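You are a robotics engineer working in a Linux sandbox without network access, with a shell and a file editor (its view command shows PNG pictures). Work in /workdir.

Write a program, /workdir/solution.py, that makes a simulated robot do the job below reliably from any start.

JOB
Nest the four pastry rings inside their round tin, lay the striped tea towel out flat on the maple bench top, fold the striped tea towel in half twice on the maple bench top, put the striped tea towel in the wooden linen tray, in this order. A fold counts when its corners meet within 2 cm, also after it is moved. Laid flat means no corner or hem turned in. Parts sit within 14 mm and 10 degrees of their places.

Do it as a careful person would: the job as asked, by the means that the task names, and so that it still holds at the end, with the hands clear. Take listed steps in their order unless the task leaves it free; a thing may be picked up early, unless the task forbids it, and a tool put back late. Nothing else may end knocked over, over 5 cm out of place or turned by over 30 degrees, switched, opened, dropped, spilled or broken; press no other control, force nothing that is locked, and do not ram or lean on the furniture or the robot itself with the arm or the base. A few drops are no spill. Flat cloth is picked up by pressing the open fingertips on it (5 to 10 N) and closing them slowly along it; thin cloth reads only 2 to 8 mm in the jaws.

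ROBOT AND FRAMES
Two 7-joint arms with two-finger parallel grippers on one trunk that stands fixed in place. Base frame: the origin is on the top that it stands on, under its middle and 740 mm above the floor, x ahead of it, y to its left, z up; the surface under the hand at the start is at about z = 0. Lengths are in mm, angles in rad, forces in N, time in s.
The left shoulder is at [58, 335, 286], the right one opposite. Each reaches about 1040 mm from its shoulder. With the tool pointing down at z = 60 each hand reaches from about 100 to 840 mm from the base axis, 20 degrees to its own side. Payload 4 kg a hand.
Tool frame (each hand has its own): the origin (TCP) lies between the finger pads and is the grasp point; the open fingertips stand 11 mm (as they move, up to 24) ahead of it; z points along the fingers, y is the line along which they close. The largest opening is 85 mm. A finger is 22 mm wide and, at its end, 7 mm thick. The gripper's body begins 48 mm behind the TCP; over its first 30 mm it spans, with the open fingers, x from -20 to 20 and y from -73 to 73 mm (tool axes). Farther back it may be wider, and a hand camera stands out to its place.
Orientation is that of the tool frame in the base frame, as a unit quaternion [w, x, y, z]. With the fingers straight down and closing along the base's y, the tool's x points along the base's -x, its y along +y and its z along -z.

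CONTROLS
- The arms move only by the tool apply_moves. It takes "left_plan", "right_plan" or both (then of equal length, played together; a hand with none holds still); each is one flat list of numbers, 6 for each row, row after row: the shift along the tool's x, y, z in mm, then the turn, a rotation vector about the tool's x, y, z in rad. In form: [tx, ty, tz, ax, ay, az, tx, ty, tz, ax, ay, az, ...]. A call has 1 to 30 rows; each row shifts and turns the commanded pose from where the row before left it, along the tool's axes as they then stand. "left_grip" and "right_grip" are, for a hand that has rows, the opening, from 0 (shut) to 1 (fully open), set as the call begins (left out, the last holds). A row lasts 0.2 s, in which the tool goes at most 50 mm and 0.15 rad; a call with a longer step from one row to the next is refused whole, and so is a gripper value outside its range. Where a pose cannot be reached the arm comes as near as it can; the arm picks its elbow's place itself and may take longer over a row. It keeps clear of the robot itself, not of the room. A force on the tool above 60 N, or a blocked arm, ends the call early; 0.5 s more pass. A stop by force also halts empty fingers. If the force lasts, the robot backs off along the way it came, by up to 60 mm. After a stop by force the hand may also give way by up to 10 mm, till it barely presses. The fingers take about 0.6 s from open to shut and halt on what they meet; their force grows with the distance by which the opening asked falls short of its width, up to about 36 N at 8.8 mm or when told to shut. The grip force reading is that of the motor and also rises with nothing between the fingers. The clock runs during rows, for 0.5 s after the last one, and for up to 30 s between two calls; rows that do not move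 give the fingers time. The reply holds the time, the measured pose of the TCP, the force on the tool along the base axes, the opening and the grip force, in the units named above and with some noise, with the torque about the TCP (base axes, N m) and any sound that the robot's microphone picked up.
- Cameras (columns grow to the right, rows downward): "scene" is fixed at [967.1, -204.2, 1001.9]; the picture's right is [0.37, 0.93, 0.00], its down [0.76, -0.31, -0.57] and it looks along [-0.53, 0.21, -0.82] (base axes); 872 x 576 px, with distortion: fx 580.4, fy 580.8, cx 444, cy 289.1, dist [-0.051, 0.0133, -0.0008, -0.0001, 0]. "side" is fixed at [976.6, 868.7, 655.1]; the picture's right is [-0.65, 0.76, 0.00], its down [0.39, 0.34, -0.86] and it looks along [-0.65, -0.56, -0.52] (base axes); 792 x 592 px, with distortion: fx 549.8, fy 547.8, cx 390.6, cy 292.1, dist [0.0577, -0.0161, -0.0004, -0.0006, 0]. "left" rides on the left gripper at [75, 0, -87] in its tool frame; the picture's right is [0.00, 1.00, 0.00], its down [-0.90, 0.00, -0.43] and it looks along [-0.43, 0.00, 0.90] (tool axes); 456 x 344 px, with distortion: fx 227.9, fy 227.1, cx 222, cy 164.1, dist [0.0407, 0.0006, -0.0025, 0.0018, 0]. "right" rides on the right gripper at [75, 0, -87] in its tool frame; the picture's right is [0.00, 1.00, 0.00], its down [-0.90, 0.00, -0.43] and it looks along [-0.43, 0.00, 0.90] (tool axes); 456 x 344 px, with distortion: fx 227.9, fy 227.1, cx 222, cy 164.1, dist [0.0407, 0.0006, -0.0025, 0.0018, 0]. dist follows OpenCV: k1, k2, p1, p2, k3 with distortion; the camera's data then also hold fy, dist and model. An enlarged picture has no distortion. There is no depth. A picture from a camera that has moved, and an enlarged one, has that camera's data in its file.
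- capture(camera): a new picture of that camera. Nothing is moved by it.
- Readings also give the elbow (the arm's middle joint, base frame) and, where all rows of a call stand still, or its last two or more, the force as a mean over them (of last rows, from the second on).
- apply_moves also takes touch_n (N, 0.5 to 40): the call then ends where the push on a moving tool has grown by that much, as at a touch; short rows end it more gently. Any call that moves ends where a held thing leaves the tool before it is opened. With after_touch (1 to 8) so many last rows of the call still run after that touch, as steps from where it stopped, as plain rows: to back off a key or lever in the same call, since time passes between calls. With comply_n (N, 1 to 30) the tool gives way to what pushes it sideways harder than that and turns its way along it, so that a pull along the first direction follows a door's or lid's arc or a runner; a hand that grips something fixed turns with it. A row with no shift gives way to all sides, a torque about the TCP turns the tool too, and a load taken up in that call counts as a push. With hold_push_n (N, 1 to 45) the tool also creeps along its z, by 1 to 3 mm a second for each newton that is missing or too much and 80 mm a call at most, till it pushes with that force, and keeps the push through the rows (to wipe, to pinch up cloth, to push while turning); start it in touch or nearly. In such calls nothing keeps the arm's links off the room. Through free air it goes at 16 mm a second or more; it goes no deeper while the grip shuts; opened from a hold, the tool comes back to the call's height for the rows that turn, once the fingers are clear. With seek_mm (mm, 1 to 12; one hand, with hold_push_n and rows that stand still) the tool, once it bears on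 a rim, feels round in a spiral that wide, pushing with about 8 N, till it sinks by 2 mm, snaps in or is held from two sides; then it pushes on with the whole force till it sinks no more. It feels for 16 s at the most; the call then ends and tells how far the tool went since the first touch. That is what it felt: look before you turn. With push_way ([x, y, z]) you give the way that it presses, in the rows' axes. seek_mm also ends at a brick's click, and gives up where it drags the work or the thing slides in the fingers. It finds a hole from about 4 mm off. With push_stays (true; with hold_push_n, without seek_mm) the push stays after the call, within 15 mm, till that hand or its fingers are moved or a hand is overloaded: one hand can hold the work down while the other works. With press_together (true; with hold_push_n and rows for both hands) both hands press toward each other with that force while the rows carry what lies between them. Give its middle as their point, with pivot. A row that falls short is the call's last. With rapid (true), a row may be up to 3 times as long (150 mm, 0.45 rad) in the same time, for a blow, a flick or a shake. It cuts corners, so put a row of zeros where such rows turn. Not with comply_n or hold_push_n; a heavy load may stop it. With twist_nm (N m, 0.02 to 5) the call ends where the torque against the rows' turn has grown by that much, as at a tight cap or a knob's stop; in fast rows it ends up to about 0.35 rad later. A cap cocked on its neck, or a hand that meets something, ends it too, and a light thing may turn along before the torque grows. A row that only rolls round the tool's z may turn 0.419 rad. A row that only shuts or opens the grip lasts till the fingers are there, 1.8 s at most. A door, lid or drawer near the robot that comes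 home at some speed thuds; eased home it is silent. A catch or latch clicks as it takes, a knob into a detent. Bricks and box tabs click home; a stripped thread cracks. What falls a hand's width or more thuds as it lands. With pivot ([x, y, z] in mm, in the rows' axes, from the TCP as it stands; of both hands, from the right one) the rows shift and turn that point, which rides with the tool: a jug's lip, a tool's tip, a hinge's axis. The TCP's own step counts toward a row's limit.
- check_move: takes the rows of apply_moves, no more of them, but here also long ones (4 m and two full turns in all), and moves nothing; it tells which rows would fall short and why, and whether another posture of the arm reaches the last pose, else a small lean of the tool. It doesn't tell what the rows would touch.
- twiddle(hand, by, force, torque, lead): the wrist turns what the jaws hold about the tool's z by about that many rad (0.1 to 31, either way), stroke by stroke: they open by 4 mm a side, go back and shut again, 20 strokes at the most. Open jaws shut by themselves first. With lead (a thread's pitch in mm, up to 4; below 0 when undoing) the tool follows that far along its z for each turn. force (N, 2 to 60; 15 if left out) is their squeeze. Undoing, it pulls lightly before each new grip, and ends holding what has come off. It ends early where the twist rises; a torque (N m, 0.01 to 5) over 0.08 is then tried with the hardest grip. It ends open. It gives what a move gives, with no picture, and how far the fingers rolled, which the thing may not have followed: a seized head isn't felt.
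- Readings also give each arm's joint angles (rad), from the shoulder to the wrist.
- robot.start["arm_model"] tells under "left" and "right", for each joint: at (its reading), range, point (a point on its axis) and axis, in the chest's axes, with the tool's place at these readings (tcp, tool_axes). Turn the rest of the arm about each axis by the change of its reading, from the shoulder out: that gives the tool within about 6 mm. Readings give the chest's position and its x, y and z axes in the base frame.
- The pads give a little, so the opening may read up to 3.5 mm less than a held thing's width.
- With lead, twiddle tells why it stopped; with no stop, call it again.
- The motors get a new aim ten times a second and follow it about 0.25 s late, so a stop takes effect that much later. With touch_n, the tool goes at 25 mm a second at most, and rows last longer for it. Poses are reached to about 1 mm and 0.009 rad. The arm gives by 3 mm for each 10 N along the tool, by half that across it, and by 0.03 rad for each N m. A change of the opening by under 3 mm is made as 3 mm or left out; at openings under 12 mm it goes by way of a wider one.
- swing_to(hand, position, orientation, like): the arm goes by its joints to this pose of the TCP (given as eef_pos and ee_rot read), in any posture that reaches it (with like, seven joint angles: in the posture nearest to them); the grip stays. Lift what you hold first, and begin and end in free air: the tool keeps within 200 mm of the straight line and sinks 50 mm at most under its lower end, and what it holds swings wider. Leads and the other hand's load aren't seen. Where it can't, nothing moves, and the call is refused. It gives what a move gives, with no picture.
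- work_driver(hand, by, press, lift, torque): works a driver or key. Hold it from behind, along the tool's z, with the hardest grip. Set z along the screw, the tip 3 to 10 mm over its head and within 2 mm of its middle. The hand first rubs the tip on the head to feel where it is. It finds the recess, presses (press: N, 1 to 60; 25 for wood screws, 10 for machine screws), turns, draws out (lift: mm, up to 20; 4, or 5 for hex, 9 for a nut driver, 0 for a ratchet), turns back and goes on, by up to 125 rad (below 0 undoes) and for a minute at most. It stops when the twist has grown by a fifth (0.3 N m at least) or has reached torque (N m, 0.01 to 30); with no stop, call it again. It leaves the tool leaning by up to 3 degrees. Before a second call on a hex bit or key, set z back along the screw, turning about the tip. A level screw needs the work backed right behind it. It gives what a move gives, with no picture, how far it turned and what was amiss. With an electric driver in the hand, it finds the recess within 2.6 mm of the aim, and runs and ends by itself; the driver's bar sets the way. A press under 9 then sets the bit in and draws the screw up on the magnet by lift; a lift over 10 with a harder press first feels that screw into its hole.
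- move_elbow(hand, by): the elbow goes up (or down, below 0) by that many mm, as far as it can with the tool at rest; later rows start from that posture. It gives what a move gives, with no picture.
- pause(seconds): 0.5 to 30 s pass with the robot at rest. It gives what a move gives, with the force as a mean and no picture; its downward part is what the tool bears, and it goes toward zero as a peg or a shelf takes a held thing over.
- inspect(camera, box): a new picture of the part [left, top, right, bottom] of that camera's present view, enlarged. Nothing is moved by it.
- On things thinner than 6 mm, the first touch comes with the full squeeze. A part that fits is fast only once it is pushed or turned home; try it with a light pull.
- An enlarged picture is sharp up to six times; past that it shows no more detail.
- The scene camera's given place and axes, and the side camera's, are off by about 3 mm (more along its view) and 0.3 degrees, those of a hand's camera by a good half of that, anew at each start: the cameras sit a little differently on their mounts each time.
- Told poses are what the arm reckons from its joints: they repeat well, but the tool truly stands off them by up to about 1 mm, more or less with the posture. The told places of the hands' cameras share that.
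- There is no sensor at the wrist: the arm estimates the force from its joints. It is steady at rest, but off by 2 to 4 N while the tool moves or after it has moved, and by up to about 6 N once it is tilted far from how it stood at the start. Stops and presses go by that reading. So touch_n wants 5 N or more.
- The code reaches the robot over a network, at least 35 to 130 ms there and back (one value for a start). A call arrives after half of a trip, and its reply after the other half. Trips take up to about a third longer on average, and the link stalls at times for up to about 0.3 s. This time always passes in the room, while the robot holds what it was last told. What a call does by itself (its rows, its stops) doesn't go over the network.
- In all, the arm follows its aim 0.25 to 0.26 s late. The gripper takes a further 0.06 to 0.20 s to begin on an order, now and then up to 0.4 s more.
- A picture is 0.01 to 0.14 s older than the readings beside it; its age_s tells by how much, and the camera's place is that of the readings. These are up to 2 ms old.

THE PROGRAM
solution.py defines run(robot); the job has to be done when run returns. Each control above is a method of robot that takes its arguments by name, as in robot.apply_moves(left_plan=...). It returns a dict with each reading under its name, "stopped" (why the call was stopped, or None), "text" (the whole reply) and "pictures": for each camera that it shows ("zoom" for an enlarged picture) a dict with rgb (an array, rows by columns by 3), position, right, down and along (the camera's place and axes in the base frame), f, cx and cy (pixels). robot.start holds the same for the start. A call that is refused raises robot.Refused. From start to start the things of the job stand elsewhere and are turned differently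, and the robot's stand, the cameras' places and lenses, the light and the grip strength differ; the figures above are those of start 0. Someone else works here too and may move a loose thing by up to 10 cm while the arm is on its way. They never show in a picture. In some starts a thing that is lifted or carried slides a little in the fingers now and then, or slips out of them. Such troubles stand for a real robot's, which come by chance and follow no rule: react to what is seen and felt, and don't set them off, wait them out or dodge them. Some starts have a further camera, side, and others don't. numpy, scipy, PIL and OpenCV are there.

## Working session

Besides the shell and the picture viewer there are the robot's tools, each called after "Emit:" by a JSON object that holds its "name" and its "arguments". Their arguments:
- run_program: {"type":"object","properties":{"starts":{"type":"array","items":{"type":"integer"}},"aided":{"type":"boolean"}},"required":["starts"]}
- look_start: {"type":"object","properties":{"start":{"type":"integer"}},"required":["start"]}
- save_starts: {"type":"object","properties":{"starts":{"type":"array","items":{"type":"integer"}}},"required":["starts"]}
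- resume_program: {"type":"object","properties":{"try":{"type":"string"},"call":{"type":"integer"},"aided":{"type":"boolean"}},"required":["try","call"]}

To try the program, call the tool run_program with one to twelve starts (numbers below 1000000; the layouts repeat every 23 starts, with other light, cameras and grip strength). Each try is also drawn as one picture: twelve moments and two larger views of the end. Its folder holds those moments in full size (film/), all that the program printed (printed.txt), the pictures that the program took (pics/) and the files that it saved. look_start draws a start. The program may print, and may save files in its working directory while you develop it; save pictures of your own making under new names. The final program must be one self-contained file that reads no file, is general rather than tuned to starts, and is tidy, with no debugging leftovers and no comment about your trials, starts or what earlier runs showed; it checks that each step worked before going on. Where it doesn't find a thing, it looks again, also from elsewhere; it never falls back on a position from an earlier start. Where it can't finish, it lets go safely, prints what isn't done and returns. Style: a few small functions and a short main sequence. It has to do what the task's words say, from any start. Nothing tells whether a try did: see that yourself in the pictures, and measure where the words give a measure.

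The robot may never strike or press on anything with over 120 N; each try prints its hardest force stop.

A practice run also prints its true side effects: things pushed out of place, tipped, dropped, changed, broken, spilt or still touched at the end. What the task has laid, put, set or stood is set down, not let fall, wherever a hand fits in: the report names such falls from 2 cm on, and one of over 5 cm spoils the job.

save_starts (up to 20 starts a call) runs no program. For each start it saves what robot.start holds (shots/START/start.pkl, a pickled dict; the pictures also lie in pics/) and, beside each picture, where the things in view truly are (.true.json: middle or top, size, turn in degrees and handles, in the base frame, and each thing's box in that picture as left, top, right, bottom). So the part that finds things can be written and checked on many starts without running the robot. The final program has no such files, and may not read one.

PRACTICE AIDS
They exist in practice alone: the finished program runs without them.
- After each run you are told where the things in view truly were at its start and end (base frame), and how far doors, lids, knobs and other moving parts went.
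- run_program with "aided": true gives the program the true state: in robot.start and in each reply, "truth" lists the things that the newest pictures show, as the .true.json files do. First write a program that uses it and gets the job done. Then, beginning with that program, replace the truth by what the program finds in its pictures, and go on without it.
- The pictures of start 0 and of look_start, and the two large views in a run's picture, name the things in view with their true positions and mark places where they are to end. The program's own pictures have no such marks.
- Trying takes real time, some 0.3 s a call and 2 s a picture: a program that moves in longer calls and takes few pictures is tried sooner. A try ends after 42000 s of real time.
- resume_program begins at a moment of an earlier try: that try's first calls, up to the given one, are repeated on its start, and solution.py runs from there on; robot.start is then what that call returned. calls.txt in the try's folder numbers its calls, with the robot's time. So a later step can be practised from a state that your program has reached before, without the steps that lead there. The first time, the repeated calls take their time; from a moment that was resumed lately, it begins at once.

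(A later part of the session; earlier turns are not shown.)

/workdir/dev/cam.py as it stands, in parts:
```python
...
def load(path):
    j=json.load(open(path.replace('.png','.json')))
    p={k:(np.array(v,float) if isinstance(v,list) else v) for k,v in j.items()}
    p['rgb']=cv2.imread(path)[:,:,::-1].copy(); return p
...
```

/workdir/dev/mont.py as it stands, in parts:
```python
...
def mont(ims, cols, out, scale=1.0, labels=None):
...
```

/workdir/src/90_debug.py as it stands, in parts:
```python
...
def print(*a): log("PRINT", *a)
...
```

```bash
cd /workdir; cat src/30_robot.py src/40_rings.py src/80_main.py src/90_debug.py
```

```text
# ---------------------------------------------------------------- the robot

SHOULDERS = {"left": np.array([60.0, 330.0, 286.0]), "right": np.array([60.0, -330.0, 286.0])}
CAMERA_IN_TOOL = np.array([75.0, 0.0, -87.0])
MAX_OPENING = 85


def tip_length(opening):
    """How far the fingertips stand ahead of the TCP."""
    return np.sqrt(57 ** 2 - (opening / 2 - 5.5) ** 2) - 32.7


def hand_boxes(opening):
    """The hand as boxes in the tool frame, each with its low and high corner: four of the fingers, body, camera."""
    tip, gap = tip_length(opening), opening / 2
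    finger = [([-11, gap, tip - 20], [11, gap + 9, tip]), ([-19, 0.6 * gap, -50], [19, gap + 31, tip - 27])]
    mirrored = [([a[0], -b[1], a[2]], [b[0], -a[1], b[2]]) for a, b in finger]
    return np.array(finger + mirrored + [([-38, -45, -220], [38, 45, -65]), (CAMERA_IN_TOOL - 20, CAMERA_IN_TOOL + 20)])


def clearance(pose, opening, obstacles):
    """The least distance from the hand at this pose to any of these points."""
    local = ((obstacles - pose.at) @ pose.axes)[:, None]
    low, high = hand_boxes(opening).transpose(1, 0, 2)
    beyond = np.maximum(low - local, local - high)
    return (norm(np.maximum(beyond, 0)) + np.minimum(beyond.max(-1), 0)).min(initial=1e3)


def easy_yaw(hand, at, yaw=None, period=np.pi):
    """The yaw in the middle of the wrist's range at a place, or the equivalent of a yaw that is nearest to it."""
    middle = bearing(at[:2] - SHOULDERS[hand][:2]) - np.pi
    return middle if yaw is None else middle + (yaw - middle + period / 2) % period - period / 2


def leaning(lean, yaw):
    """Tool axes at a yaw, leant over by a level rotation vector."""
    return turned(lean) @ downward(yaw)


def lean_and_yaw(hand, pose):
    lean = turn_onto(-UP, pose.axes[:, 2])
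    yaw = bearing(-(lean.T @ pose.axes)[:, 0])
    return Rotation.from_matrix(lean).as_rotvec(), easy_yaw(hand, pose.at, yaw, 2 * np.pi)


def between(hand, a, b, count):
    """Poses along the straight way from a to b, with the wrist turning the way that its range allows."""
    (lean_a, yaw_a), (lean_b, yaw_b) = lean_and_yaw(hand, a), lean_and_yaw(hand, b)
    return [Pose(a.at + (b.at - a.at) * t, leaning(lean_a + (lean_b - lean_a) * t, yaw_a + (yaw_b - yaw_a) * t))
            for t in np.arange(1, count + 1) / count]


def row_count(hand, a, b, step):
    (lean_a, yaw_a), (lean_b, yaw_b) = lean_and_yaw(hand, a), lean_and_yaw(hand, b)
    turn = norm(lean_b - lean_a) + abs(yaw_b - yaw_a)
    return int(np.ceil(max(norm(b.at - a.at) / step, turn / 0.145, 1e-3)))


def as_rows(poses):
    return [float(value) for a, b in zip(poses, poses[1:])
            for value in (*a.axes.T @ (b.at - a.at), *Rotation.from_matrix(a.axes.T @ b.axes).as_rotvec())]


def shifted(pose, shift):
    return Pose(pose.at + shift, pose.axes)


def view_pose(target, distance, yaw, slant=0.0):
    """The hand pose whose camera has the target in the middle of its free view, on a ray that slants so far."""
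    axes = downward(yaw, 0.19 - slant)
    ray = axes @ [-np.sin(0.19), 0, np.cos(0.19)]
    return Pose(target - distance * ray - axes @ CAMERA_IN_TOOL, axes)


class Bot:
    """The robot's controls in terms of poses in the base frame."""

    def __init__(self, robot):
        self.robot, self.readings, self.wood = robot, robot.start, {}

    def pose(self, hand):
        w, x, y, z = self.readings[hand + "_ee_rot"]
        return Pose(np.array(self.readings[hand + "_eef_pos"], float), Rotation.from_quat([x, y, z, w]).as_matrix())

    def opening(self, hand):
        return self.readings[hand + "_grip_width"]

    def send(self, paths, grips=None, **options):
        """Play lists of poses, one row from each to the next; gives the reason if that was stopped."""
        options.update({hand + "_grip": min(opening / MAX_OPENING, 1.0) for hand, opening in (grips or {}).items()})
        for first in range(0, len(next(iter(paths.values()))) - 1, 30):
            plans = {hand + "_plan": as_rows(path[first:first + 31]) for hand, path in paths.items()}
            self.readings = self.robot.apply_moves(**plans, **options)
            if self.readings["stopped"]:
                return self.readings["stopped"]
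        return None

    def route(self, ways, step, rest=0):
        """Rows through lists of waypoints, which the hands pass at the same moments."""
        paths = {hand: [self.pose(hand)] for hand in ways}
        for goals in zip(*ways.values()):
            count = max(row_count(hand, paths[hand][-1], goal, step) for hand, goal in zip(ways, goals))
            for hand, goal in zip(ways, goals):
                paths[hand] += between(hand, paths[hand][-1], goal, count)
        return {hand: path + path[-1:] * rest for hand, path in paths.items()}

    def follow(self, ways, step=48, grips=None, rest=0):
        stopped = self.send(self.route(ways, step, rest), grips)
        if stopped:
            raise Trouble(stopped)
        for hand, way in ways.items():
            if norm(self.pose(hand).at - way[-1].at) > 15:
                raise Trouble(f"the {hand} hand did not get to its goal")

    def move(self, hand, *way, step=48, grip=None, rest=0):
        self.follow({hand: way}, step, None if grip is None else {hand: grip}, rest)

    def feel(self, hand, shift, step):
        """Move slowly until the tool meets something; tells whether it did."""
        stopped = self.send(self.route({hand: [shifted(self.pose(hand), shift)]}, step), touch_n=6)
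        if stopped and "touch" not in stopped:
            raise Trouble(stopped)
        return bool(stopped)

    def grip(self, grips):
        self.send({hand: [self.pose(hand)] * 2 for hand in grips}, grips)

    def rise(self, hands, z):
        low = [hand for hand in hands if self.pose(hand).at[2] < z]
        if low:
            self.follow({hand: [Pose(at_height(self.pose(hand).at, z), self.pose(hand).axes)] for hand in low})

    def look(self, camera, around=None):
        """A picture, enlarged to what holds these points, with the wood's colour and where no robot is in the way."""
        if around is None or camera not in self.wood:
            picture = self.annotate(self.robot.capture(camera=camera)["pictures"][camera], camera)
            if around is None:
                return picture
        pixels = project(self.camera_now(camera), around)
        size = self.robot.start["pictures"][camera]["rgb"].shape[1::-1]
        low, high = np.clip(pixels.min(0), 0, np.subtract(size, 30)), np.clip(pixels.max(0), 30, size)
        box = [int(v) for v in (*low, *np.maximum(high, low + 30))]
        return self.annotate(self.robot.inspect(camera=camera, box=box)["pictures"]["zoom"], camera)

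    def camera_now(self, camera):
        picture = dict(self.robot.start["pictures"][camera])
        if camera in HANDS:
            then, now = Bot(self.robot).pose(camera), self.pose(camera)
            turn = now.axes @ then.axes.T
            picture.update({axis: turn @ picture[axis] for axis in ("right", "down", "along")},
                           position=now.at + turn @ (picture["position"] - then.at))
        return picture

    def annotate(self, picture, camera):
        picture = dict(picture, clear=(~self.own_body(picture, camera)).astype(np.float32))
        if camera not in self.wood:
            pixels = project(picture, np.array(list(product(range(150, 560, 8), range(-120, 620, 8), [0]))))
            columns, rows = pixels[sample(picture["clear"], pixels) > 0.99].astype(int).T
            self.wood[camera] = np.median(picture["rgb"][rows, columns], 0).astype(np.float32)
        return dict(picture, wood=self.wood[camera])

    def own_body(self, picture, camera):
        """The pixels that the robot's hands and arms cover."""
        parts = []
        for hand in HANDS:
            pose, shoulder = self.pose(hand), SHOULDERS[hand]
            boxes = hand_boxes(self.opening(hand)) + np.array([[-1.5], [1.5]])
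            parts += [pose.at + np.array(list(product(*box.T))) @ pose.axes.T
                      for box in (boxes[:4] if hand == camera else boxes)]
            joints = [at_height(shoulder, 0), shoulder, np.array(self.readings[hand + "_elbow"], float),
                      pose.at - 310 * pose.axes[:, 2], pose.at - 190 * pose.axes[:, 2]]
            for a, b in list(zip(joints, joints[1:]))[:1 if hand == camera else None]:
                parts.append(np.concatenate([circle(end, unit(b - a), 58, 12) for end in np.linspace(a, b, 8)]))
        parts.append(np.concatenate([circle(z * UP, UP, 60, 12) for z in (0, 120)]))
        covered = np.zeros(picture["rgb"].shape[:2], bool)
        for points in parts:
            ahead = (points - picture["position"]) @ picture["along"] > 0.55 * norm(points - picture["position"])
            covered |= hull_mask(covered.shape, project(picture, points[ahead]))
        return covered


# ---------------------------------------------------------------- the rings

RingScene = namedtuple("RingScene", "tin rings towel board")

RING_VIEWS = [((410, 440), 520, -np.pi, 0.52), ((400, 330), 560, -np.pi / 2, 0.45),
              ((340, 150), 560, -np.pi, 0.45), ((330, 560), 480, -np.pi, 0.3)]
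RING_GRIP_DEPTH = 12
TRAVEL_HEIGHT = 120


def survey_rings(bot, wanted):
    """Rough places of the tin and the rings, from further views while one that is wanted is missing."""
    tin, board, rings, towel = None, None, {}, np.zeros((0, 2))
    for middle, distance, yaw, slant in RING_VIEWS:
        bot.rise(["left"], TRAVEL_HEIGHT)
        bot.move("left", view_pose(at_height(middle, 20), distance, yaw, slant), grip=MAX_OPENING)
        zone = Rect(np.array(middle, float), 0, (400, 560))
        picture = bot.look("left", at_height(rect_outline(zone), 20))
        plan = Plan([picture], zone.at - [240, 330], zone.at + [240, 330], 20, 1.5)
        tin = find_tin(plan) if tin is None else tin
        board = board or find_board([picture])
        cloth = towel_mask(plan, tin)
        towel = np.concatenate([towel, plan.points[::3, ::3][cloth[::3, ::3]]])
        seen = {colour: find_ring(plan, colour, cloth) for colour in RINGS}
        rings = {**{colour: at for colour, at in seen.items() if at is not None}, **rings}
        if tin is not None and board and wanted in rings:
            return RingScene(tin, rings, towel, board)
    raise Trouble(f"the tin, the board or the {wanted} ring is nowhere to be seen")


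def obstacles(scene, without):
    """Points on all that a hand must keep clear of; the towel, being soft, counts as lower than it is."""
    points = [at_height(scene.towel, 10)]
    things = {"tin": (scene.tin, TIN_DIAMETER, (24,)), **{c: (at, RINGS[c], (24, 38)) for c, at in scene.rings.items()}}
    for name, (at, diameter, heights) in things.items():
        if name != without:
            points += [circle(at_height(at, z), UP, diameter / 2, 36) for z in heights]
    return np.concatenate(points)


def ball(centre, radius):
    return np.concatenate([circle(centre, axis, radius, 16) for axis in np.eye(3)])


def top_grasp(top, axis, diameter, yaw, depth=RING_GRIP_DEPTH):
    """The pose that takes a round thing across its upper end."""
    return Pose(top + axis * (tip_length(diameter) - depth), turn_onto(UP, axis) @ downward(yaw))


def ring_top(ring):
    return ring.at + ring.axis * RING_HEIGHT / 2


def straightened(ring, upright=UP):
    """A ring with a lean too small to be told from none taken out, about its top rim."""
    if ring.axis @ upright < np.cos(0.12):
        return ring
    return Round(ring_top(ring) - upright * RING_HEIGHT / 2, upright)


def best_yaw(top, axis, diameter, avoid):
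    """The yaw that leaves the open fingers most room."""
    middle, opening = easy_yaw("left", top), min(diameter + 18, MAX_OPENING)
    return max(middle + np.linspace(-np.pi / 2, np.pi / 2, 25), key=lambda yaw: min(
        clearance(top_grasp(top, axis, diameter, yaw), opening, avoid), 25) - abs(yaw - middle))


def two_views(bot, at, yaw, opening):
    """Close pictures of a place, from straight above and from where the hand stands over it."""
    axes, pictures = downward(yaw), []
    for back in (60, 0):
        pose = Pose(at_height(at, TRAVEL_HEIGHT) - back * axes[:, 0], axes)
        bot.move("left", pose, grip=opening, rest=1)
        pictures.append(bot.look("left", ball(at_height(at, 22), 60)))
    return pictures


def measure_tin(bot, at, yaw):
    tin = fit_tin(two_views(bot, at, yaw, MAX_OPENING), Round(at_height(at, 22), UP))
    if tin is None:
        raise Trouble("the tin is not where it was")
    return tin


def measure_ring(bot, colour, at, yaw):
    ring = fit_ring(two_views(bot, at, yaw, RINGS[colour] + 18), colour, ring_guesses(at))
    if ring is None:
        raise Trouble(f"the {colour} ring is not where it was")
    return straightened(ring)


def take(bot, grasp, diameter, lift):
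    """Close the left hand on a round thing and lift it; the last stretch in is felt."""
    inward = grasp.axes[:, 2]
    bot.move("left", shifted(grasp, -45 * inward), shifted(grasp, -20 * inward), grip=min(diameter + 18, MAX_OPENING))
    if bot.feel("left", grasp.at - bot.pose("left").at, 5) and norm(bot.pose("left").at - grasp.at) > 4:
        raise Trouble("the fingers met something on the way in")
    bot.grip({"left": diameter - 7})
    bot.move("left", shifted(bot.pose("left"), lift * UP), step=25)
    if not diameter - 5.5 < bot.opening("left") < diameter + 4:
        raise Trouble("the fingers did not get hold")


def set_down(bot, drop, diameter):
    """Lower what the left hand holds by about this much, until it stands, and draw the hand away."""
    goal = bot.pose("left").at[2] - drop
    touched = drop > 5 and bot.feel("left", (3 - drop) * UP, 4)
    if touched and bot.pose("left").at[2] > goal + 7:
        bot.move("left", shifted(bot.pose("left"), 12 * UP))
        return False
    if not touched:
        bot.feel("left", (goal - 4 - bot.pose("left").at[2]) * UP, 1.2)
    bot.grip({"left": diameter + 10})
    pose = bot.pose("left")
    bot.move("left", shifted(pose, -25 * pose.axes[:, 2]), shifted(pose, -25 * pose.axes[:, 2] + 40 * UP), step=30)
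    return True


def level_tin(bot, scene, tin):
    """Set a tin that hangs off the board's edge a little further onto the board."""
    avoid = obstacles(scene, "tin")
    yaw = best_yaw(tin.at, tin.axis, TIN_DIAMETER, np.concatenate([avoid, board_points(scene.board)]))
    tin = measure_tin(bot, tin.at, yaw)
    grasp = top_grasp(tin.at, tin.axis, TIN_DIAMETER, yaw, 8)
    spots = np.concatenate([circle(at_height(tin.at, BOARD_HEIGHT + TIN_HEIGHT), UP, r, 24) for r in (24, 30, 36)])
    spot = max(spots, key=lambda spot: min(
        -outside_by(scene.board, spot), 4 * (norm(avoid[:, :2] - spot[:2]).min() - TIN_DIAMETER / 2),
        4 * clearance(top_grasp(spot, UP, TIN_DIAMETER, yaw, 8), MAX_OPENING, avoid)))
    take(bot, grasp, TIN_DIAMETER, 16)
    bot.move("left", shifted(top_grasp(spot, UP, TIN_DIAMETER, yaw, 8), 10 * UP), step=20)
    if not set_down(bot, 10, TIN_DIAMETER):
        raise Trouble("the tin met something on its way down")


def board_points(board):
    grid = np.array(list(product(*(np.linspace(-side / 2, side / 2, side // 8) for side in board.size))))
    return at_height(board.at + grid @ rect_axes(board), BOARD_HEIGHT)


def slanted_grasp(middle, diameter, yaw, pitch):
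    axes = downward(yaw, pitch)
    return Pose(middle - axes[:, 2] * (tip_length(diameter) - 3), axes)


def reachable(bot, hand, pose):
    reply = bot.robot.check_move(**{hand + "_plan": as_rows([bot.pose(hand)] + between(hand, bot.pose(hand), pose, 6))})
    return "short" not in reply["text"]


def stand_up(bot, scene, colour, ring):
    """Take a ring that lies on its side across its middle, turn it a quarter turn and stand it on a free spot."""
    diameter, pitch = RINGS[colour], 0.6
    avoid = np.concatenate([obstacles(scene, colour), board_points(scene.board)])
    yaws = [easy_yaw("left", ring.at, bearing(side * ring.axis), 2 * np.pi) for side in (1, -1)]
    grasp = max((slanted_grasp(ring.at, diameter, yaw, -pitch) for yaw in yaws),
                key=lambda pose: clearance(pose, diameter + 18, avoid) + 0.01 * (pose.at - ring.at)[:2] @ (ring.at[:2] - scene.board.at))
    options = []
    for offset in product(range(-120, 121, 40), repeat=2):
        spot = ring.at[:2] + offset
        edge = outside_by(scene.board, spot)
        room = norm(obstacles(scene, colour)[:, :2] - spot).min() - diameter / 2
        if abs(edge) > diameter / 2 + 8 and room > 20 and 230 < spot[0] < 520 and spot[1] < scene.board.at[1] + 130:
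            middle = at_height(spot, RING_HEIGHT / 2 + (BOARD_HEIGHT if edge < 0 else 0))
            for turn in np.linspace(-1.6, 1.6, 9):
                pose = slanted_grasp(middle, diameter, easy_yaw("left", spot) + turn, np.pi / 2 - pitch)
                worth = min(clearance(pose, diameter + 10, obstacles(scene, colour)), 25) - norm(offset) / 30 - abs(turn)
                options.append((worth, pose))
    ranked = [pose for _, pose in sorted(options, key=lambda option: -option[0])[:25]]
    place = next((pose for pose in ranked if reachable(bot, "left", pose)), None)
    if place is None:
        raise Trouble(f"there is no room to stand the {colour} ring up")
    bot.move("left", Pose(at_height(grasp.at, TRAVEL_HEIGHT), grasp.axes))
    take(bot, grasp, diameter, 44)
    bot.move("left", shifted(place, 42 * UP), shifted(place, 10 * UP), step=30)
    if not set_down(bot, 10, diameter):
        raise Trouble(f"the {colour} ring met something on its way down")


def seated_middle(tin):
    """Where the middle of a ring is that stands in the middle of the tin."""
    return tin.at + (TIN_FLOOR - TIN_HEIGHT + RING_HEIGHT / 2) * UP


def ring_in_tin(picture, tin, colour):
    """A ring as it stands on the tin's floor in a picture from straight above, if it does."""
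    top = seated_middle(tin) + RING_HEIGHT / 2 * UP
    plan = Plan([picture], top[:2] - 45, top[:2] + 45, top[2], 0.3)
    points = plan.points[plan.morph(plan.masks[colour], cv2.MORPH_OPEN, 0.3) & (norm(plan.points - top[:2]) < 40)]
    if len(points) < 200:
        return None
    outline = cv2.convexHull(points.astype(np.float32))[:, 0].astype(float)
    fit = least_squares(lambda c: norm(outline - c[:2]) - c[2], [*outline.mean(0), RINGS[colour] / 2],
                        loss="cauchy", f_scale=0.4)
    if abs(2 * fit.x[2] / RINGS[colour] - 1) > 0.08 or np.mean(np.abs(fit.fun) < 1) < 0.6:
        return None
    return Round(at_height(fit.x[:2], seated_middle(tin)[2]), UP)


def over_tin(bot, tin, z):
    """Stand the left camera over the tin, with the hand beside it, and find the tin anew."""
    axes = downward(easy_yaw("left", tin.at))
    bot.move("left", Pose(at_height(tin.at, z) - 64 * axes[:, 0], axes), rest=1)
    picture = bot.look("left", ball(tin.at, 50))
    found = fit_tin([picture], tin)
    if found is None:
        raise Trouble("the tin is not where it was")
    ray = found.at - picture["position"]
    return picture, Round(picture["position"] + ray * (tin.at - picture["position"])[2] / ray[2], found.axis)


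def nested_count(bot, tin):
    """How many rings, from the smallest on, stand inside one another in the tin."""
    picture, tin = over_tin(bot, tin, TRAVEL_HEIGHT)
    offsets = []
    for colour in RINGS:
        ring = ring_in_tin(picture, tin, colour)
        if ring is None:
            break
        offsets.append(norm((ring.at - tin.at)[:2]))
    return len(offsets) - (0 < len(offsets) < len(RINGS) and offsets[-1] > 3.5)


def held_ring(bot, colour, in_hand):
    """The ring in the left hand, seen where it is now; in_hand is where it should be in the tool frame."""
    pose = bot.pose("left")
    guess = Round(pose.at + pose.axes @ in_hand.at, pose.axes @ in_hand.axis)
    ring = fit_ring([bot.look("left", ball(guess.at, RINGS[colour] / 2 + 22))], colour, [guess])
    if ring is None:
        raise Trouble(f"the {colour} ring is not in the hand")
    return straightened(ring, guess.axis)


def nest_ring(bot, colour, ring, yaw, tin):
    """Carry a standing ring to the tin, low, and lower it around the smaller ones."""
    diameter, smaller = RINGS[colour], list(RINGS)[:list(RINGS).index(colour)]
    grasp = top_grasp(ring_top(ring), ring.axis, diameter, yaw)
    in_hand = Round((ring.at - grasp.at) @ grasp.axes, ring.axis @ grasp.axes)
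    carry = BOARD_HEIGHT + TIN_FLOOR + RING_HEIGHT + 6 + RING_HEIGHT / 2 + in_hand.at[2]
    take(bot, grasp, diameter, carry - grasp.at[2])
    for _ in range(3):
        picture, tin = over_tin(bot, tin, carry)
        aim = seated_middle(tin)
        if smaller:
            inner = ring_in_tin(picture, tin, smaller[-1])
            if inner is None:
                raise Trouble(f"the {smaller[-1]} ring is no longer in the tin")
            aim = inner.at + unit(aim - inner.at) * min(norm(aim - inner.at) / 2, 1.5)
        for _ in range(3):
            held, pose = held_ring(bot, colour, in_hand), bot.pose("left")
            hover = aim + (RING_HEIGHT + 5) * UP
            if norm((held.at - hover)[:2]) < 0.8 and tilt(held.axis) < 0.12:
                break
            turn = turn_onto(held.axis, UP)
            in_hand = Round((held.at - pose.at) @ pose.axes, held.axis @ pose.axes)
            bot.move("left", Pose(hover + turn @ (pose.at - held.at), turn @ pose.axes), step=30, rest=2)
        if set_down(bot, RING_HEIGHT + 5, diameter):
            return
    raise Trouble(f"the {colour} ring does not go down into the tin")


def next_ring_step(bot, count):
    """Level the tin, stand the next ring up or nest it, whichever is due; gives the number of nested rings."""
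    colour = list(RINGS)[count]
    scene = survey_rings(bot, colour)
    tin = measure_tin(bot, scene.tin, easy_yaw("left", scene.tin))
    if tilt(tin.axis) > 0.1:
        level_tin(bot, scene, tin)
        return count
    now = nested_count(bot, tin)
    if now != count:
        return now
    yaw = best_yaw(at_height(scene.rings[colour], 34), UP, RINGS[colour], obstacles(scene, colour))
    ring = measure_ring(bot, colour, scene.rings[colour], yaw)
    if tilt(ring.axis) > 1.0:
        stand_up(bot, scene, colour, ring)
        return count
    nest_ring(bot, colour, ring, yaw, tin)
    return nested_count(bot, tin)


def nest_rings(bot):
    count = 0
    for _ in range(16):
        try:
            count = next_ring_step(bot, count)
        except Trouble as trouble:
            print("Trying again:", trouble)
            let_go(bot)
        if count == len(RINGS):
            return
    raise Trouble("the rings would not all go into the tin")


def let_go(bot):
    """Set down whatever the left hand holds, and raise it."""
    if bot.readings["left_grasp_force"] > 8:
        bot.feel("left", -bot.pose("left").at[2] * UP, 3)
    bot.grip({"left": bot.opening("left") + 12})
    bot.rise(["left"], TRAVEL_HEIGHT)


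def run(robot):
    bot = Bot(robot)
    bot.move("right", view_pose(np.array([330, -250, 0]), 560, -np.pi / 2 - 1))
    nest_rings(bot)


# ================= development only
import builtins, functools, pickle, time, traceback
_log = open('log.txt', 'w'); _S = {'n': 0, 'pics': []}
def _fmt(v):
    if isinstance(v, Round): return f"R({np.round(v.at,1).tolist()} t{np.degrees(tilt(v.axis)):.0f})"
    if isinstance(v, Pose): return f"P({np.round(v.at).tolist()})"
    if isinstance(v, Rect): return f"Rect({np.round(v.at).tolist()} {np.degrees(v.angle):.1f} {np.round(v.size).tolist()})"
    if isinstance(v, np.ndarray): return str(np.round(v, 1).tolist()) if v.size < 17 else f'arr{v.shape}'
    if isinstance(v, dict): return 'pic' if 'rgb' in v else '{' + ','.join(f'{k}:{_fmt(x)}' for k, x in v.items()) + '}'
    if isinstance(v, (list, tuple)): return '[' + ','.join(map(_fmt, v[:8])) + ']'
    if isinstance(v, (float, np.floating)): return f'{v:.2f}'
    if isinstance(v, (Bot, Plan)): return ''
    return str(v)
def log(*a): builtins.print(f"[{_S['n']}|{_S.get('t',0):.0f}]", *map(_fmt, a), file=_log, flush=True)
def print(*a): log("PRINT", *a)
def _truth(name):
    for o in _S.get('truth', []):
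        if name in o['name'] and 'centre' in o:
            if 'own_corners' in o: return {k: v for k, v in o.items() if k not in ('box', 'name', 'corners', 'centre')}
            return o['centre'], o['tilt']
class _Spy:
    def __init__(s, r): s.r = r; s.start = r.start; s.Refused = r.Refused
    def __getattr__(s, name):
        def call(**kw):
            rep = getattr(s.r, name)(**kw); _S['n'] += 1
            if 't' in rep: _S['t'] = rep['t']
            if rep.get('truth'): _S['truth'] = rep['truth']
            extra = [l for l in rep['text'].split('\n') if not l.startswith(('left_', 'right_', 'chest', 't:', 'left joints', 'right joints'))]
            if name == 'apply_moves':
                log('   mv', *[f"{h[0]}{np.round(rep[h+'_eef_pos']).astype(int).tolist()} F{np.round(rep[h+'_ft_force']).astype(int).tolist()} w{rep[h+'_grip_width']}/{rep[h+'_grasp_force']}" for h in HANDS if h + '_plan' in kw], len(kw.get('left_plan', kw.get('right_plan'))) // 6, *extra)
            elif name not in ('capture', 'inspect'): log('   ', name, *extra)
            return rep
        return call
def _trace(name, truth=None):
    f = globals().get(name)
    if f is None: return
    @functools.wraps(f)
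    def g(*a, **k):
        if truth is None: log('>', name, *a)
        try: r = f(*a, **k)
        except Trouble as e: log('! ', name, str(e)); raise
        if truth is not None or r is not None: log('<', name, r, *([] if not truth else ['TRUE', _truth(truth(a))]))
        return r
    globals()[name] = g
_look = Bot.look
def _look2(s, camera, around=None):
    p = _look(s, camera, around)
    pickle.dump(dict(p, clear=p['clear'].astype(np.uint8), camera=camera, truth=_S.get('truth')), open(f"p{_S['n']:03d}.pkl", 'wb')); return p
Bot.look = _look2
for _n in ('survey_rings', 'level_tin', 'stand_up', 'nest_ring', 'let_go', 'set_down'): _trace(_n)
_trace('fit_tin', lambda a: 'round tin'); _trace('fit_ring', lambda a: a[1] + ' pastry'); _trace('ring_in_tin', lambda a: a[2] + ' pastry'); _trace('nested_count', 0)
_run = run
def run(robot):
    t0 = time.time()
    try: _run(_Spy(robot))
    except Exception: log(traceback.format_exc()); builtins.print(traceback.format_exc()[-400:])
    log('real', time.time() - t0)
```

```bash
cd /workdir; for d in runs/008_start0 runs/008_start7; do ls $d; cat $d/log.txt | cut -c1-400 | head -20; done; cat dev/off.py dev/mont.py; sed -n 1,200p dev/lib.py
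```

```text
calls.txt
film
film.png
log.txt
pics
printed.txt
solution.py
[1|5]    mv r[282, -280, 461] F[0, 1, 1] w85.3/0.1 20
[1|5] > survey_rings  red
[2|10]    mv l[538, 480, 385] F[0, 0, -1] w85.3/0.1 24 left hand out of reach, approached as far as the arm can: row 19 (row 19: joint 6 at its end (1 is at the shoulder); short by 4.0 mm and 0.052 rad)
[2|10] !  survey_rings the left hand did not get to its goal
[2|10] PRINT Trying again: the left hand did not get to its goal
[2|10] > let_go 
[3|10]    mv l[538, 480, 385] F[0, 0, -1] w85.3/0.1 1
[3|10] > survey_rings  red
[4|11]    mv l[539, 478, 387] F[0, 0, 0] w85.3/0.1 6 left hand out of reach, approached as far as the arm can: row 1 (row 1: joint 6 at its end (1 is at the shoulder); short by 8.0 mm and 0.087 rad)
[4|11] !  survey_rings the left hand did not get to its goal
[4|11] PRINT Trying again: the left hand did not get to its goal
[4|11] > let_go 
[5|12]    mv l[539, 478, 387] F[0, 0, 0] w85.3/0.1 1
[5|12] > survey_rings  red
[6|13]    mv l[540, 477, 388] F[0, 1, -1] w85.3/0.1 6 left hand out of reach, approached as far as the arm can: row 1 (row 1: joint 6 at its end (1 is at the shoulder); short by 7.0 mm and 0.087 rad)
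[6|13] !  survey_rings the left hand did not get to its goal
[6|13] PRINT Trying again: the left hand did not get to its goal
[6|13] > let_go 
[7|14]    mv l[540, 477, 388] F[0, 0, -1] w85.3/0.1 1
[7|14] > survey_rings  red
calls.txt
film
film.png
log.txt
pics
printed.txt
solution.py
[1|5]    mv r[282, -281, 461] F[0, -1, 0] w85.3/0.0 20
[1|5] > survey_rings  red
[2|9]    mv l[532, 461, 384] F[2, 0, 0] w85.3/0.0 24 left hand out of reach, approached as far as the arm can: row 20 (row 20: joint 6 at its end (1 is at the shoulder); short by 3.0 mm and 0.035 rad)
[2|9] !  survey_rings the left hand did not get to its goal
[2|9] PRINT Trying again: the left hand did not get to its goal
[2|9] > let_go 
[3|10]    mv l[532, 461, 384] F[2, 0, -1] w85.3/0.0 1
[3|10] > survey_rings  red
[4|11]    mv l[532, 460, 385] F[1, 0, 0] w85.3/0.1 5 left hand out of reach, approached as far as the arm can: row 1 (row 1: joint 6 at its end (1 is at the shoulder); short by 9.0 mm and 0.087 rad)
[4|11] !  survey_rings the left hand did not get to its goal
[4|11] PRINT Trying again: the left hand did not get to its goal
[4|11] > let_go 
[5|12]    mv l[532, 460, 385] F[1, 0, 0] w85.3/0.1 1
[5|12] > survey_rings  red
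[6|12]    mv l[534, 459, 385] F[2, 0, 0] w85.3/0.1 5 left hand out of reach, approached as far as the arm can: row 1 (row 1: joint 6 at its end (1 is at the shoulder); short by 9.0 mm and 0.087 rad)
[6|12] !  survey_rings the left hand did not get to its goal
[6|12] PRINT Trying again: the left hand did not get to its goal
[6|12] > let_go 
[7|13]    mv l[533, 459, 385] F[2, 1, 0] w85.3/0.2 1
[7|13] > survey_rings  red
import glob,pickle,sys
exec(''.join(open(f).read() for f in sorted(glob.glob('/workdir/src/[1-8]*.py'))))
from mont import mont
def prep(p,wood=None):
    if wood is None:
        g=np.array([(x,y,0) for x in range(270,560,10) for y in range(-400,600,10)],float)
        u=project(p,g).astype(int); u=u[(u[:,0]>=0)&(u[:,0]<456)&(u[:,1]>=0)&(u[:,1]<190)]
        wood=np.median(p['rgb'][u[:,1],u[:,0]],0).astype(np.float32)
    p['wood']=wood; p['clear']=np.ones(p['rgb'].shape[:2],np.float32)
    if 'dist' in p and p['rgb'].shape[1]==456: p['clear'][192:]=0
    return p
import cv2, numpy as np, sys
def mont(ims, cols, out, scale=1.0, labels=None):
    ims=[cv2.imread(i) if isinstance(i,str) else i for i in ims]
    ims=[cv2.resize(i,None,fx=scale,fy=scale,interpolation=cv2.INTER_AREA if scale<1 else cv2.INTER_CUBIC) for i in ims]
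    h=max(i.shape[0] for i in ims); w=max(i.shape[1] for i in ims)
    rows=(len(ims)+cols-1)//cols
    M=np.zeros((rows*h,cols*w,3),np.uint8)
    for k,i in enumerate(ims):
        if i.ndim==2: i=cv2.cvtColor(i,cv2.COLOR_GRAY2BGR)
        i=i.copy()
        if labels: cv2.putText(i,str(labels[k]),(5,20),0,0.6,(0,255,255),2)
        M[k//cols*h:k//cols*h+i.shape[0],k%cols*w:k%cols*w+i.shape[1]]=i
    cv2.imwrite(out,M)
import builtins
_log=open('log.txt','w')
def print(*a): builtins.print(*a,file=_log,flush=True)
import time, numpy as np, cv2
from scipy.spatial.transform import Rotation as Rot
DOWN = np.diag([-1., 1., -1.])
def quat2R(q): return Rot.from_quat([q[1],q[2],q[3],q[0]]).as_matrix()
def down(yaw=0., pitch=0.):
    return Rot.from_euler('z',yaw).as_matrix() @ DOWN @ Rot.from_euler('y',pitch).as_matrix()
class Bot:
    def __init__(s, robot):
        s.r=robot; s.last=robot.start
        s.cmd={h:(np.array(s.last[h+'_eef_pos'],float),quat2R(s.last[h+'_ee_rot'])) for h in ('left','right')}
    def sync(s,h): s.cmd[h]=(np.array(s.last[h+'_eef_pos'],float),quat2R(s.last[h+'_ee_rot']))
    def move(s, left=None, right=None, step=45., turn=.14, still=0, **kw):
        T={h:t for h,t in (('left',left),('right',right)) if t is not None}
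        T={h:(np.array(t[0],float), s.cmd[h][1] if t[1] is None else t[1]) for h,t in T.items()}
        n=1
        for h,(p,R) in T.items():
            p0,R0=s.cmd[h]
            n=max(n,int(np.ceil(np.linalg.norm(p-p0)/step)),int(np.ceil(Rot.from_matrix(R0.T@R).magnitude()/turn)))
        plans={}
        for h,(p,R) in T.items():
            p0,R0=s.cmd[h]; rv=Rot.from_matrix(R0.T@R).as_rotvec()/n; rows=[]; Rk=R0
            for k in range(n):
                rows.append(list(Rk.T@((p-p0)/n))+list(rv)); Rk=Rk@Rot.from_rotvec(rv).as_matrix()
            rows+= [[0.]*6]*still
            plans[h]=rows
        for a in range(0,n+still,30):
            t0=time.time()
            s.last=s.r.apply_moves(**{h+'_plan':[float(v) for r in rows[a:a+30] for v in r] for h,rows in plans.items()},**kw)
            print('move',{h:(np.round(s.last[h+'_eef_pos']).tolist(),s.last[h+'_ft_force'],s.last[h+'_grip_width']) for h in T},'stop',s.last['stopped'],'t',s.last['t'],'real %.1f'%(time.time()-t0),list(s.last.get('pictures',{})))
            if s.last['stopped']: break
        for h in T:
            if s.last['stopped'] or 'hold_push_n' in kw: s.sync(h)
            else:
                s.cmd[h]=T[h]
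                if np.linalg.norm(T[h][0]-s.last[h+'_eef_pos'])>6: print('  SHORT',h,T[h][0],[l for l in s.last['text'].split('\n') if not l.startswith(('left_','right_','chest','t:'))])
        return s.last
    def grip(s,**g):
        kw={}
        for h,v in g.items(): kw[h+'_plan']=[0.]*6; kw[h+'_grip']=v
        s.last=s.r.apply_moves(**kw); print('grip',{h:(s.last[h+'_grip_width'],s.last[h+'_grasp_force'],s.last[h+'_ft_force']) for h in g}); return s.last
def truth(rep,name):
    return [o for o in rep['truth'] if name in o['name'] and 'centre' in o][0]
def corners(b):
    r=b.r.capture(camera='scene'); t=truth(r,'towel'); print('CORNERS',t['own_corners'],t.get('lies_open'),t.get('top_z'),{k:v for k,v in t.items() if k not in('own_corners','corners','box','name','lies_open','top_z')}); return np.array(t['own_corners'])
def pinch(b,hs,force=7):
    cur={h:b.cmd[h] for h in hs}
    b.move(**cur,still=4,hold_push_n=force)
    b.move(**{h:b.cmd[h] for h in hs},still=6,hold_push_n=force,**{h+'_grip':0. for h in hs})
def qpinch(b,hs,force=7):
    b.move(**{h:b.cmd[h] for h in hs},still=3,hold_push_n=force)
    for h in hs: b.sync(h)
    for g in (0.3,0.16,0): b.grip(**{h:g for h in hs})
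```

View /workdir/start0/pics/000_scene.png

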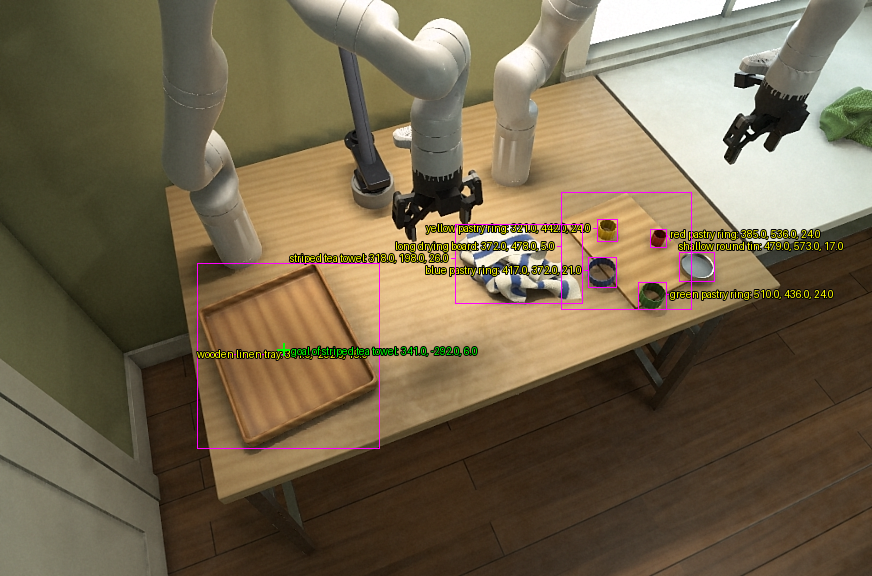

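```bash
cd /workdir; cat > dev/s1.py <<'E'
import sys; sys.path.insert(0,'/workdir/dev')
from off import *
ims=[]
for i in range(40):
    s=pickle.load(open(f'/workdir/shots/{i}/start.pkl','rb'))
    p=s['pictures']['scene']
    print(i,np.round(p['position']),np.round(p['along'],2),round(p['f']),p['rgb'].shape,'side' in s['pictures'], np.round(s['left_eef_pos']),np.round(s['right_eef_pos']))
    ims.append(cv2.resize(p['rgb'][...,::-1],(400,280)))
mont(ims[:20],4,'/workdir/v/a.png',1.0,list(range(20)))
E
python3 dev/s1.py
```

```text
0 [ 967. -204. 1002.] [-0.53  0.21 -0.82] 580 (576, 872, 3) True [428. 618. 286.] [376.  20. 276.]
1 [1188.  320. 1333.] [-0.59 -0.14 -0.8 ] 745 (576, 872, 3) True [349. 475. 345.] [375.  27. 326.]
2 [898. 752. 906.] [-0.55 -0.45 -0.7 ] 604 (576, 872, 3) True [403. 479. 286.] [374.  42. 286.]
3 [1092.  312.  874.] [-0.7  -0.22 -0.67] 557 (576, 872, 3) True [424. 592. 305.] [375.  34. 297.]
4 [1146.   28.  858.] [-0.73  0.07 -0.68] 582 (576, 872, 3) True [433. 616. 283.] [371.  62. 261.]
5 [1088. -266.  849.] [-0.66  0.21 -0.72] 613 (576, 872, 3) True [370. 491. 355.] [376.  14. 274.]
6 [1046. -144.  964.] [-0.6   0.14 -0.79] 578 (576, 872, 3) True [443. 578. 313.] [370.  69. 356.]
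7 [ 949.  227. 1066.] [-0.57 -0.18 -0.8 ] 616 (576, 872, 3) True [358. 556. 247.] [373.  48. 309.]
8 [ 887.  -93. 1132.] [-0.47  0.1  -0.88] 631 (576, 872, 3) True [402. 565. 282.] [375.  32. 303.]
9 [ 827.   63. 1186.] [-0.45 -0.02 -0.89] 626 (576, 872, 3) True [441. 565. 264.] [452.  85. 248.]
10 [1156. -286. 1296.] [-0.54  0.22 -0.81] 745 (576, 872, 3) True [390. 547. 314.] [451.  87. 260.]
11 [1169. -670. 1123.] [-0.56  0.38 -0.74] 733 (576, 872, 3) True [390. 505. 335.] [372.  57. 249.]
12 [1026. -336.  861.] [-0.6   0.29 -0.75] 579 (576, 872, 3) True [448. 592. 300.] [374.  38. 292.]
13 [ 796. -103. 1176.] [-0.4   0.13 -0.9 ] 575 (576, 872, 3) True [467. 559. 321.] [373.  52. 332.]
14 [1014. -188.  965.] [-0.57  0.2  -0.8 ] 607 (576, 872, 3) True [463. 593. 277.] [375.  27. 295.]
15 [1311.   30. 1216.] [-0.68 -0.   -0.73] 745 (576, 872, 3) True [485. 572. 254.] [374.  42. 347.]
16 [1099.  632.  791.] [-0.7  -0.37 -0.61] 594 (576, 872, 3) True [425. 585. 280.] [372.  51. 309.]
17 [ 892.  101. 1133.] [-0.53 -0.04 -0.85] 592 (576, 872, 3) True [423. 606. 274.] [370.  70. 356.]
18 [ 850. -141. 1130.] [-0.44  0.16 -0.88] 570 (576, 872, 3) True [412. 559. 356.] [375.  30. 323.]
19 [1292.  394. 1174.] [-0.67 -0.24 -0.7 ] 745 (576, 872, 3) True [453. 601. 301.] [375.  28. 352.]
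20 [ 562. -506. 1125.] [-0.2   0.4  -0.89] 465 (576, 872, 3) True [427. 468. 279.] [376.  24. 276.]
21 [1138.  256.  828.] [-0.76 -0.18 -0.62] 536 (576, 872, 3) True [441. 610. 268.] [371.  58. 226.]
22 [1011. -476. 1325.] [-0.44  0.31 -0.84] 689 (576, 872, 3) True [476. 548. 289.] [376.  23. 323.]
23 [1159.   97.  836.] [-0.76 -0.   -0.65] 572 (576, 872, 3) True [400. 606. 346.] [371.  62. 271.]
24 [1281.  326. 1269.] [-0.65 -0.11 -0.75] 740 (576, 872, 3) True [211. 780. 246.] [376.   4. 263.]
25 [1024. -185.  953.] [-0.58  0.21 -0.79] 598 (576, 872, 3) True [399. 548. 333.] [369.  74. 330.]
26 [1488.  138.  953.] [-0.82 -0.11 -0.57] 745 (576, 872, 3) True [451. 502. 331.] [375.  31. 293.]
27 [1032. -371. 1365.] [-0.44  0.27 -0.86] 711 (576, 872, 3) True [475. 583. 266.] [375.  24. 278.]
28 [1088.  211.  925.] [-0.71 -0.11 -0.7 ] 564 (576, 872, 3) True [420. 625. 283.] [373.  51. 345.]
29 [1444.  208. 1017.] [-0.79 -0.11 -0.61] 704 (576, 872, 3) True [422. 623. 306.] [375.  30. 303.]
30 [747. 737. 972.] [-0.45 -0.49 -0.75] 575 (576, 872, 3) True [389. 573. 325.] [375.  35. 292.]
31 [984. 518. 907.] [-0.59 -0.37 -0.72] 603 (576, 872, 3) True [376. 502. 352.] [375.  27. 345.]
32 [ 932.  222. 1083.] [-0.54 -0.18 -0.82] 625 (576, 872, 3) True [436. 455. 320.] [373.  54. 305.]
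33 [1154.  188.  847.] [-0.76 -0.09 -0.64] 597 (576, 872, 3) True [494. 568. 257.] [373.  54. 332.]
34 [ 895.   84. 1133.] [-0.53 -0.01 -0.85] 586 (576, 872, 3) True [396. 590. 356.] [376.  18. 278.]
35 [ 869.   57. 1144.] [-0.48  0.04 -0.88] 610 (576, 872, 3) True [423. 622. 285.] [374.  40. 247.]
36 [ 876. -506.  906.] [-0.47  0.4  -0.79] 525 (576, 872, 3) True [456. 560. 338.] [375.  27. 343.]
37 [1022.  636.  855.] [-0.64 -0.4  -0.65] 602 (576, 872, 3) True [472. 586. 284.] [376.  10. 256.]
38 [ 880.   43. 1146.] [-0.5   0.01 -0.87] 606 (576, 872, 3) True [382. 567. 356.] [376.   2. 310.]
39 [1033. -362.  805.] [-0.62  0.34 -0.71] 601 (576, 872, 3) True [456. 566. 249.] [376.  16. 258.]
```

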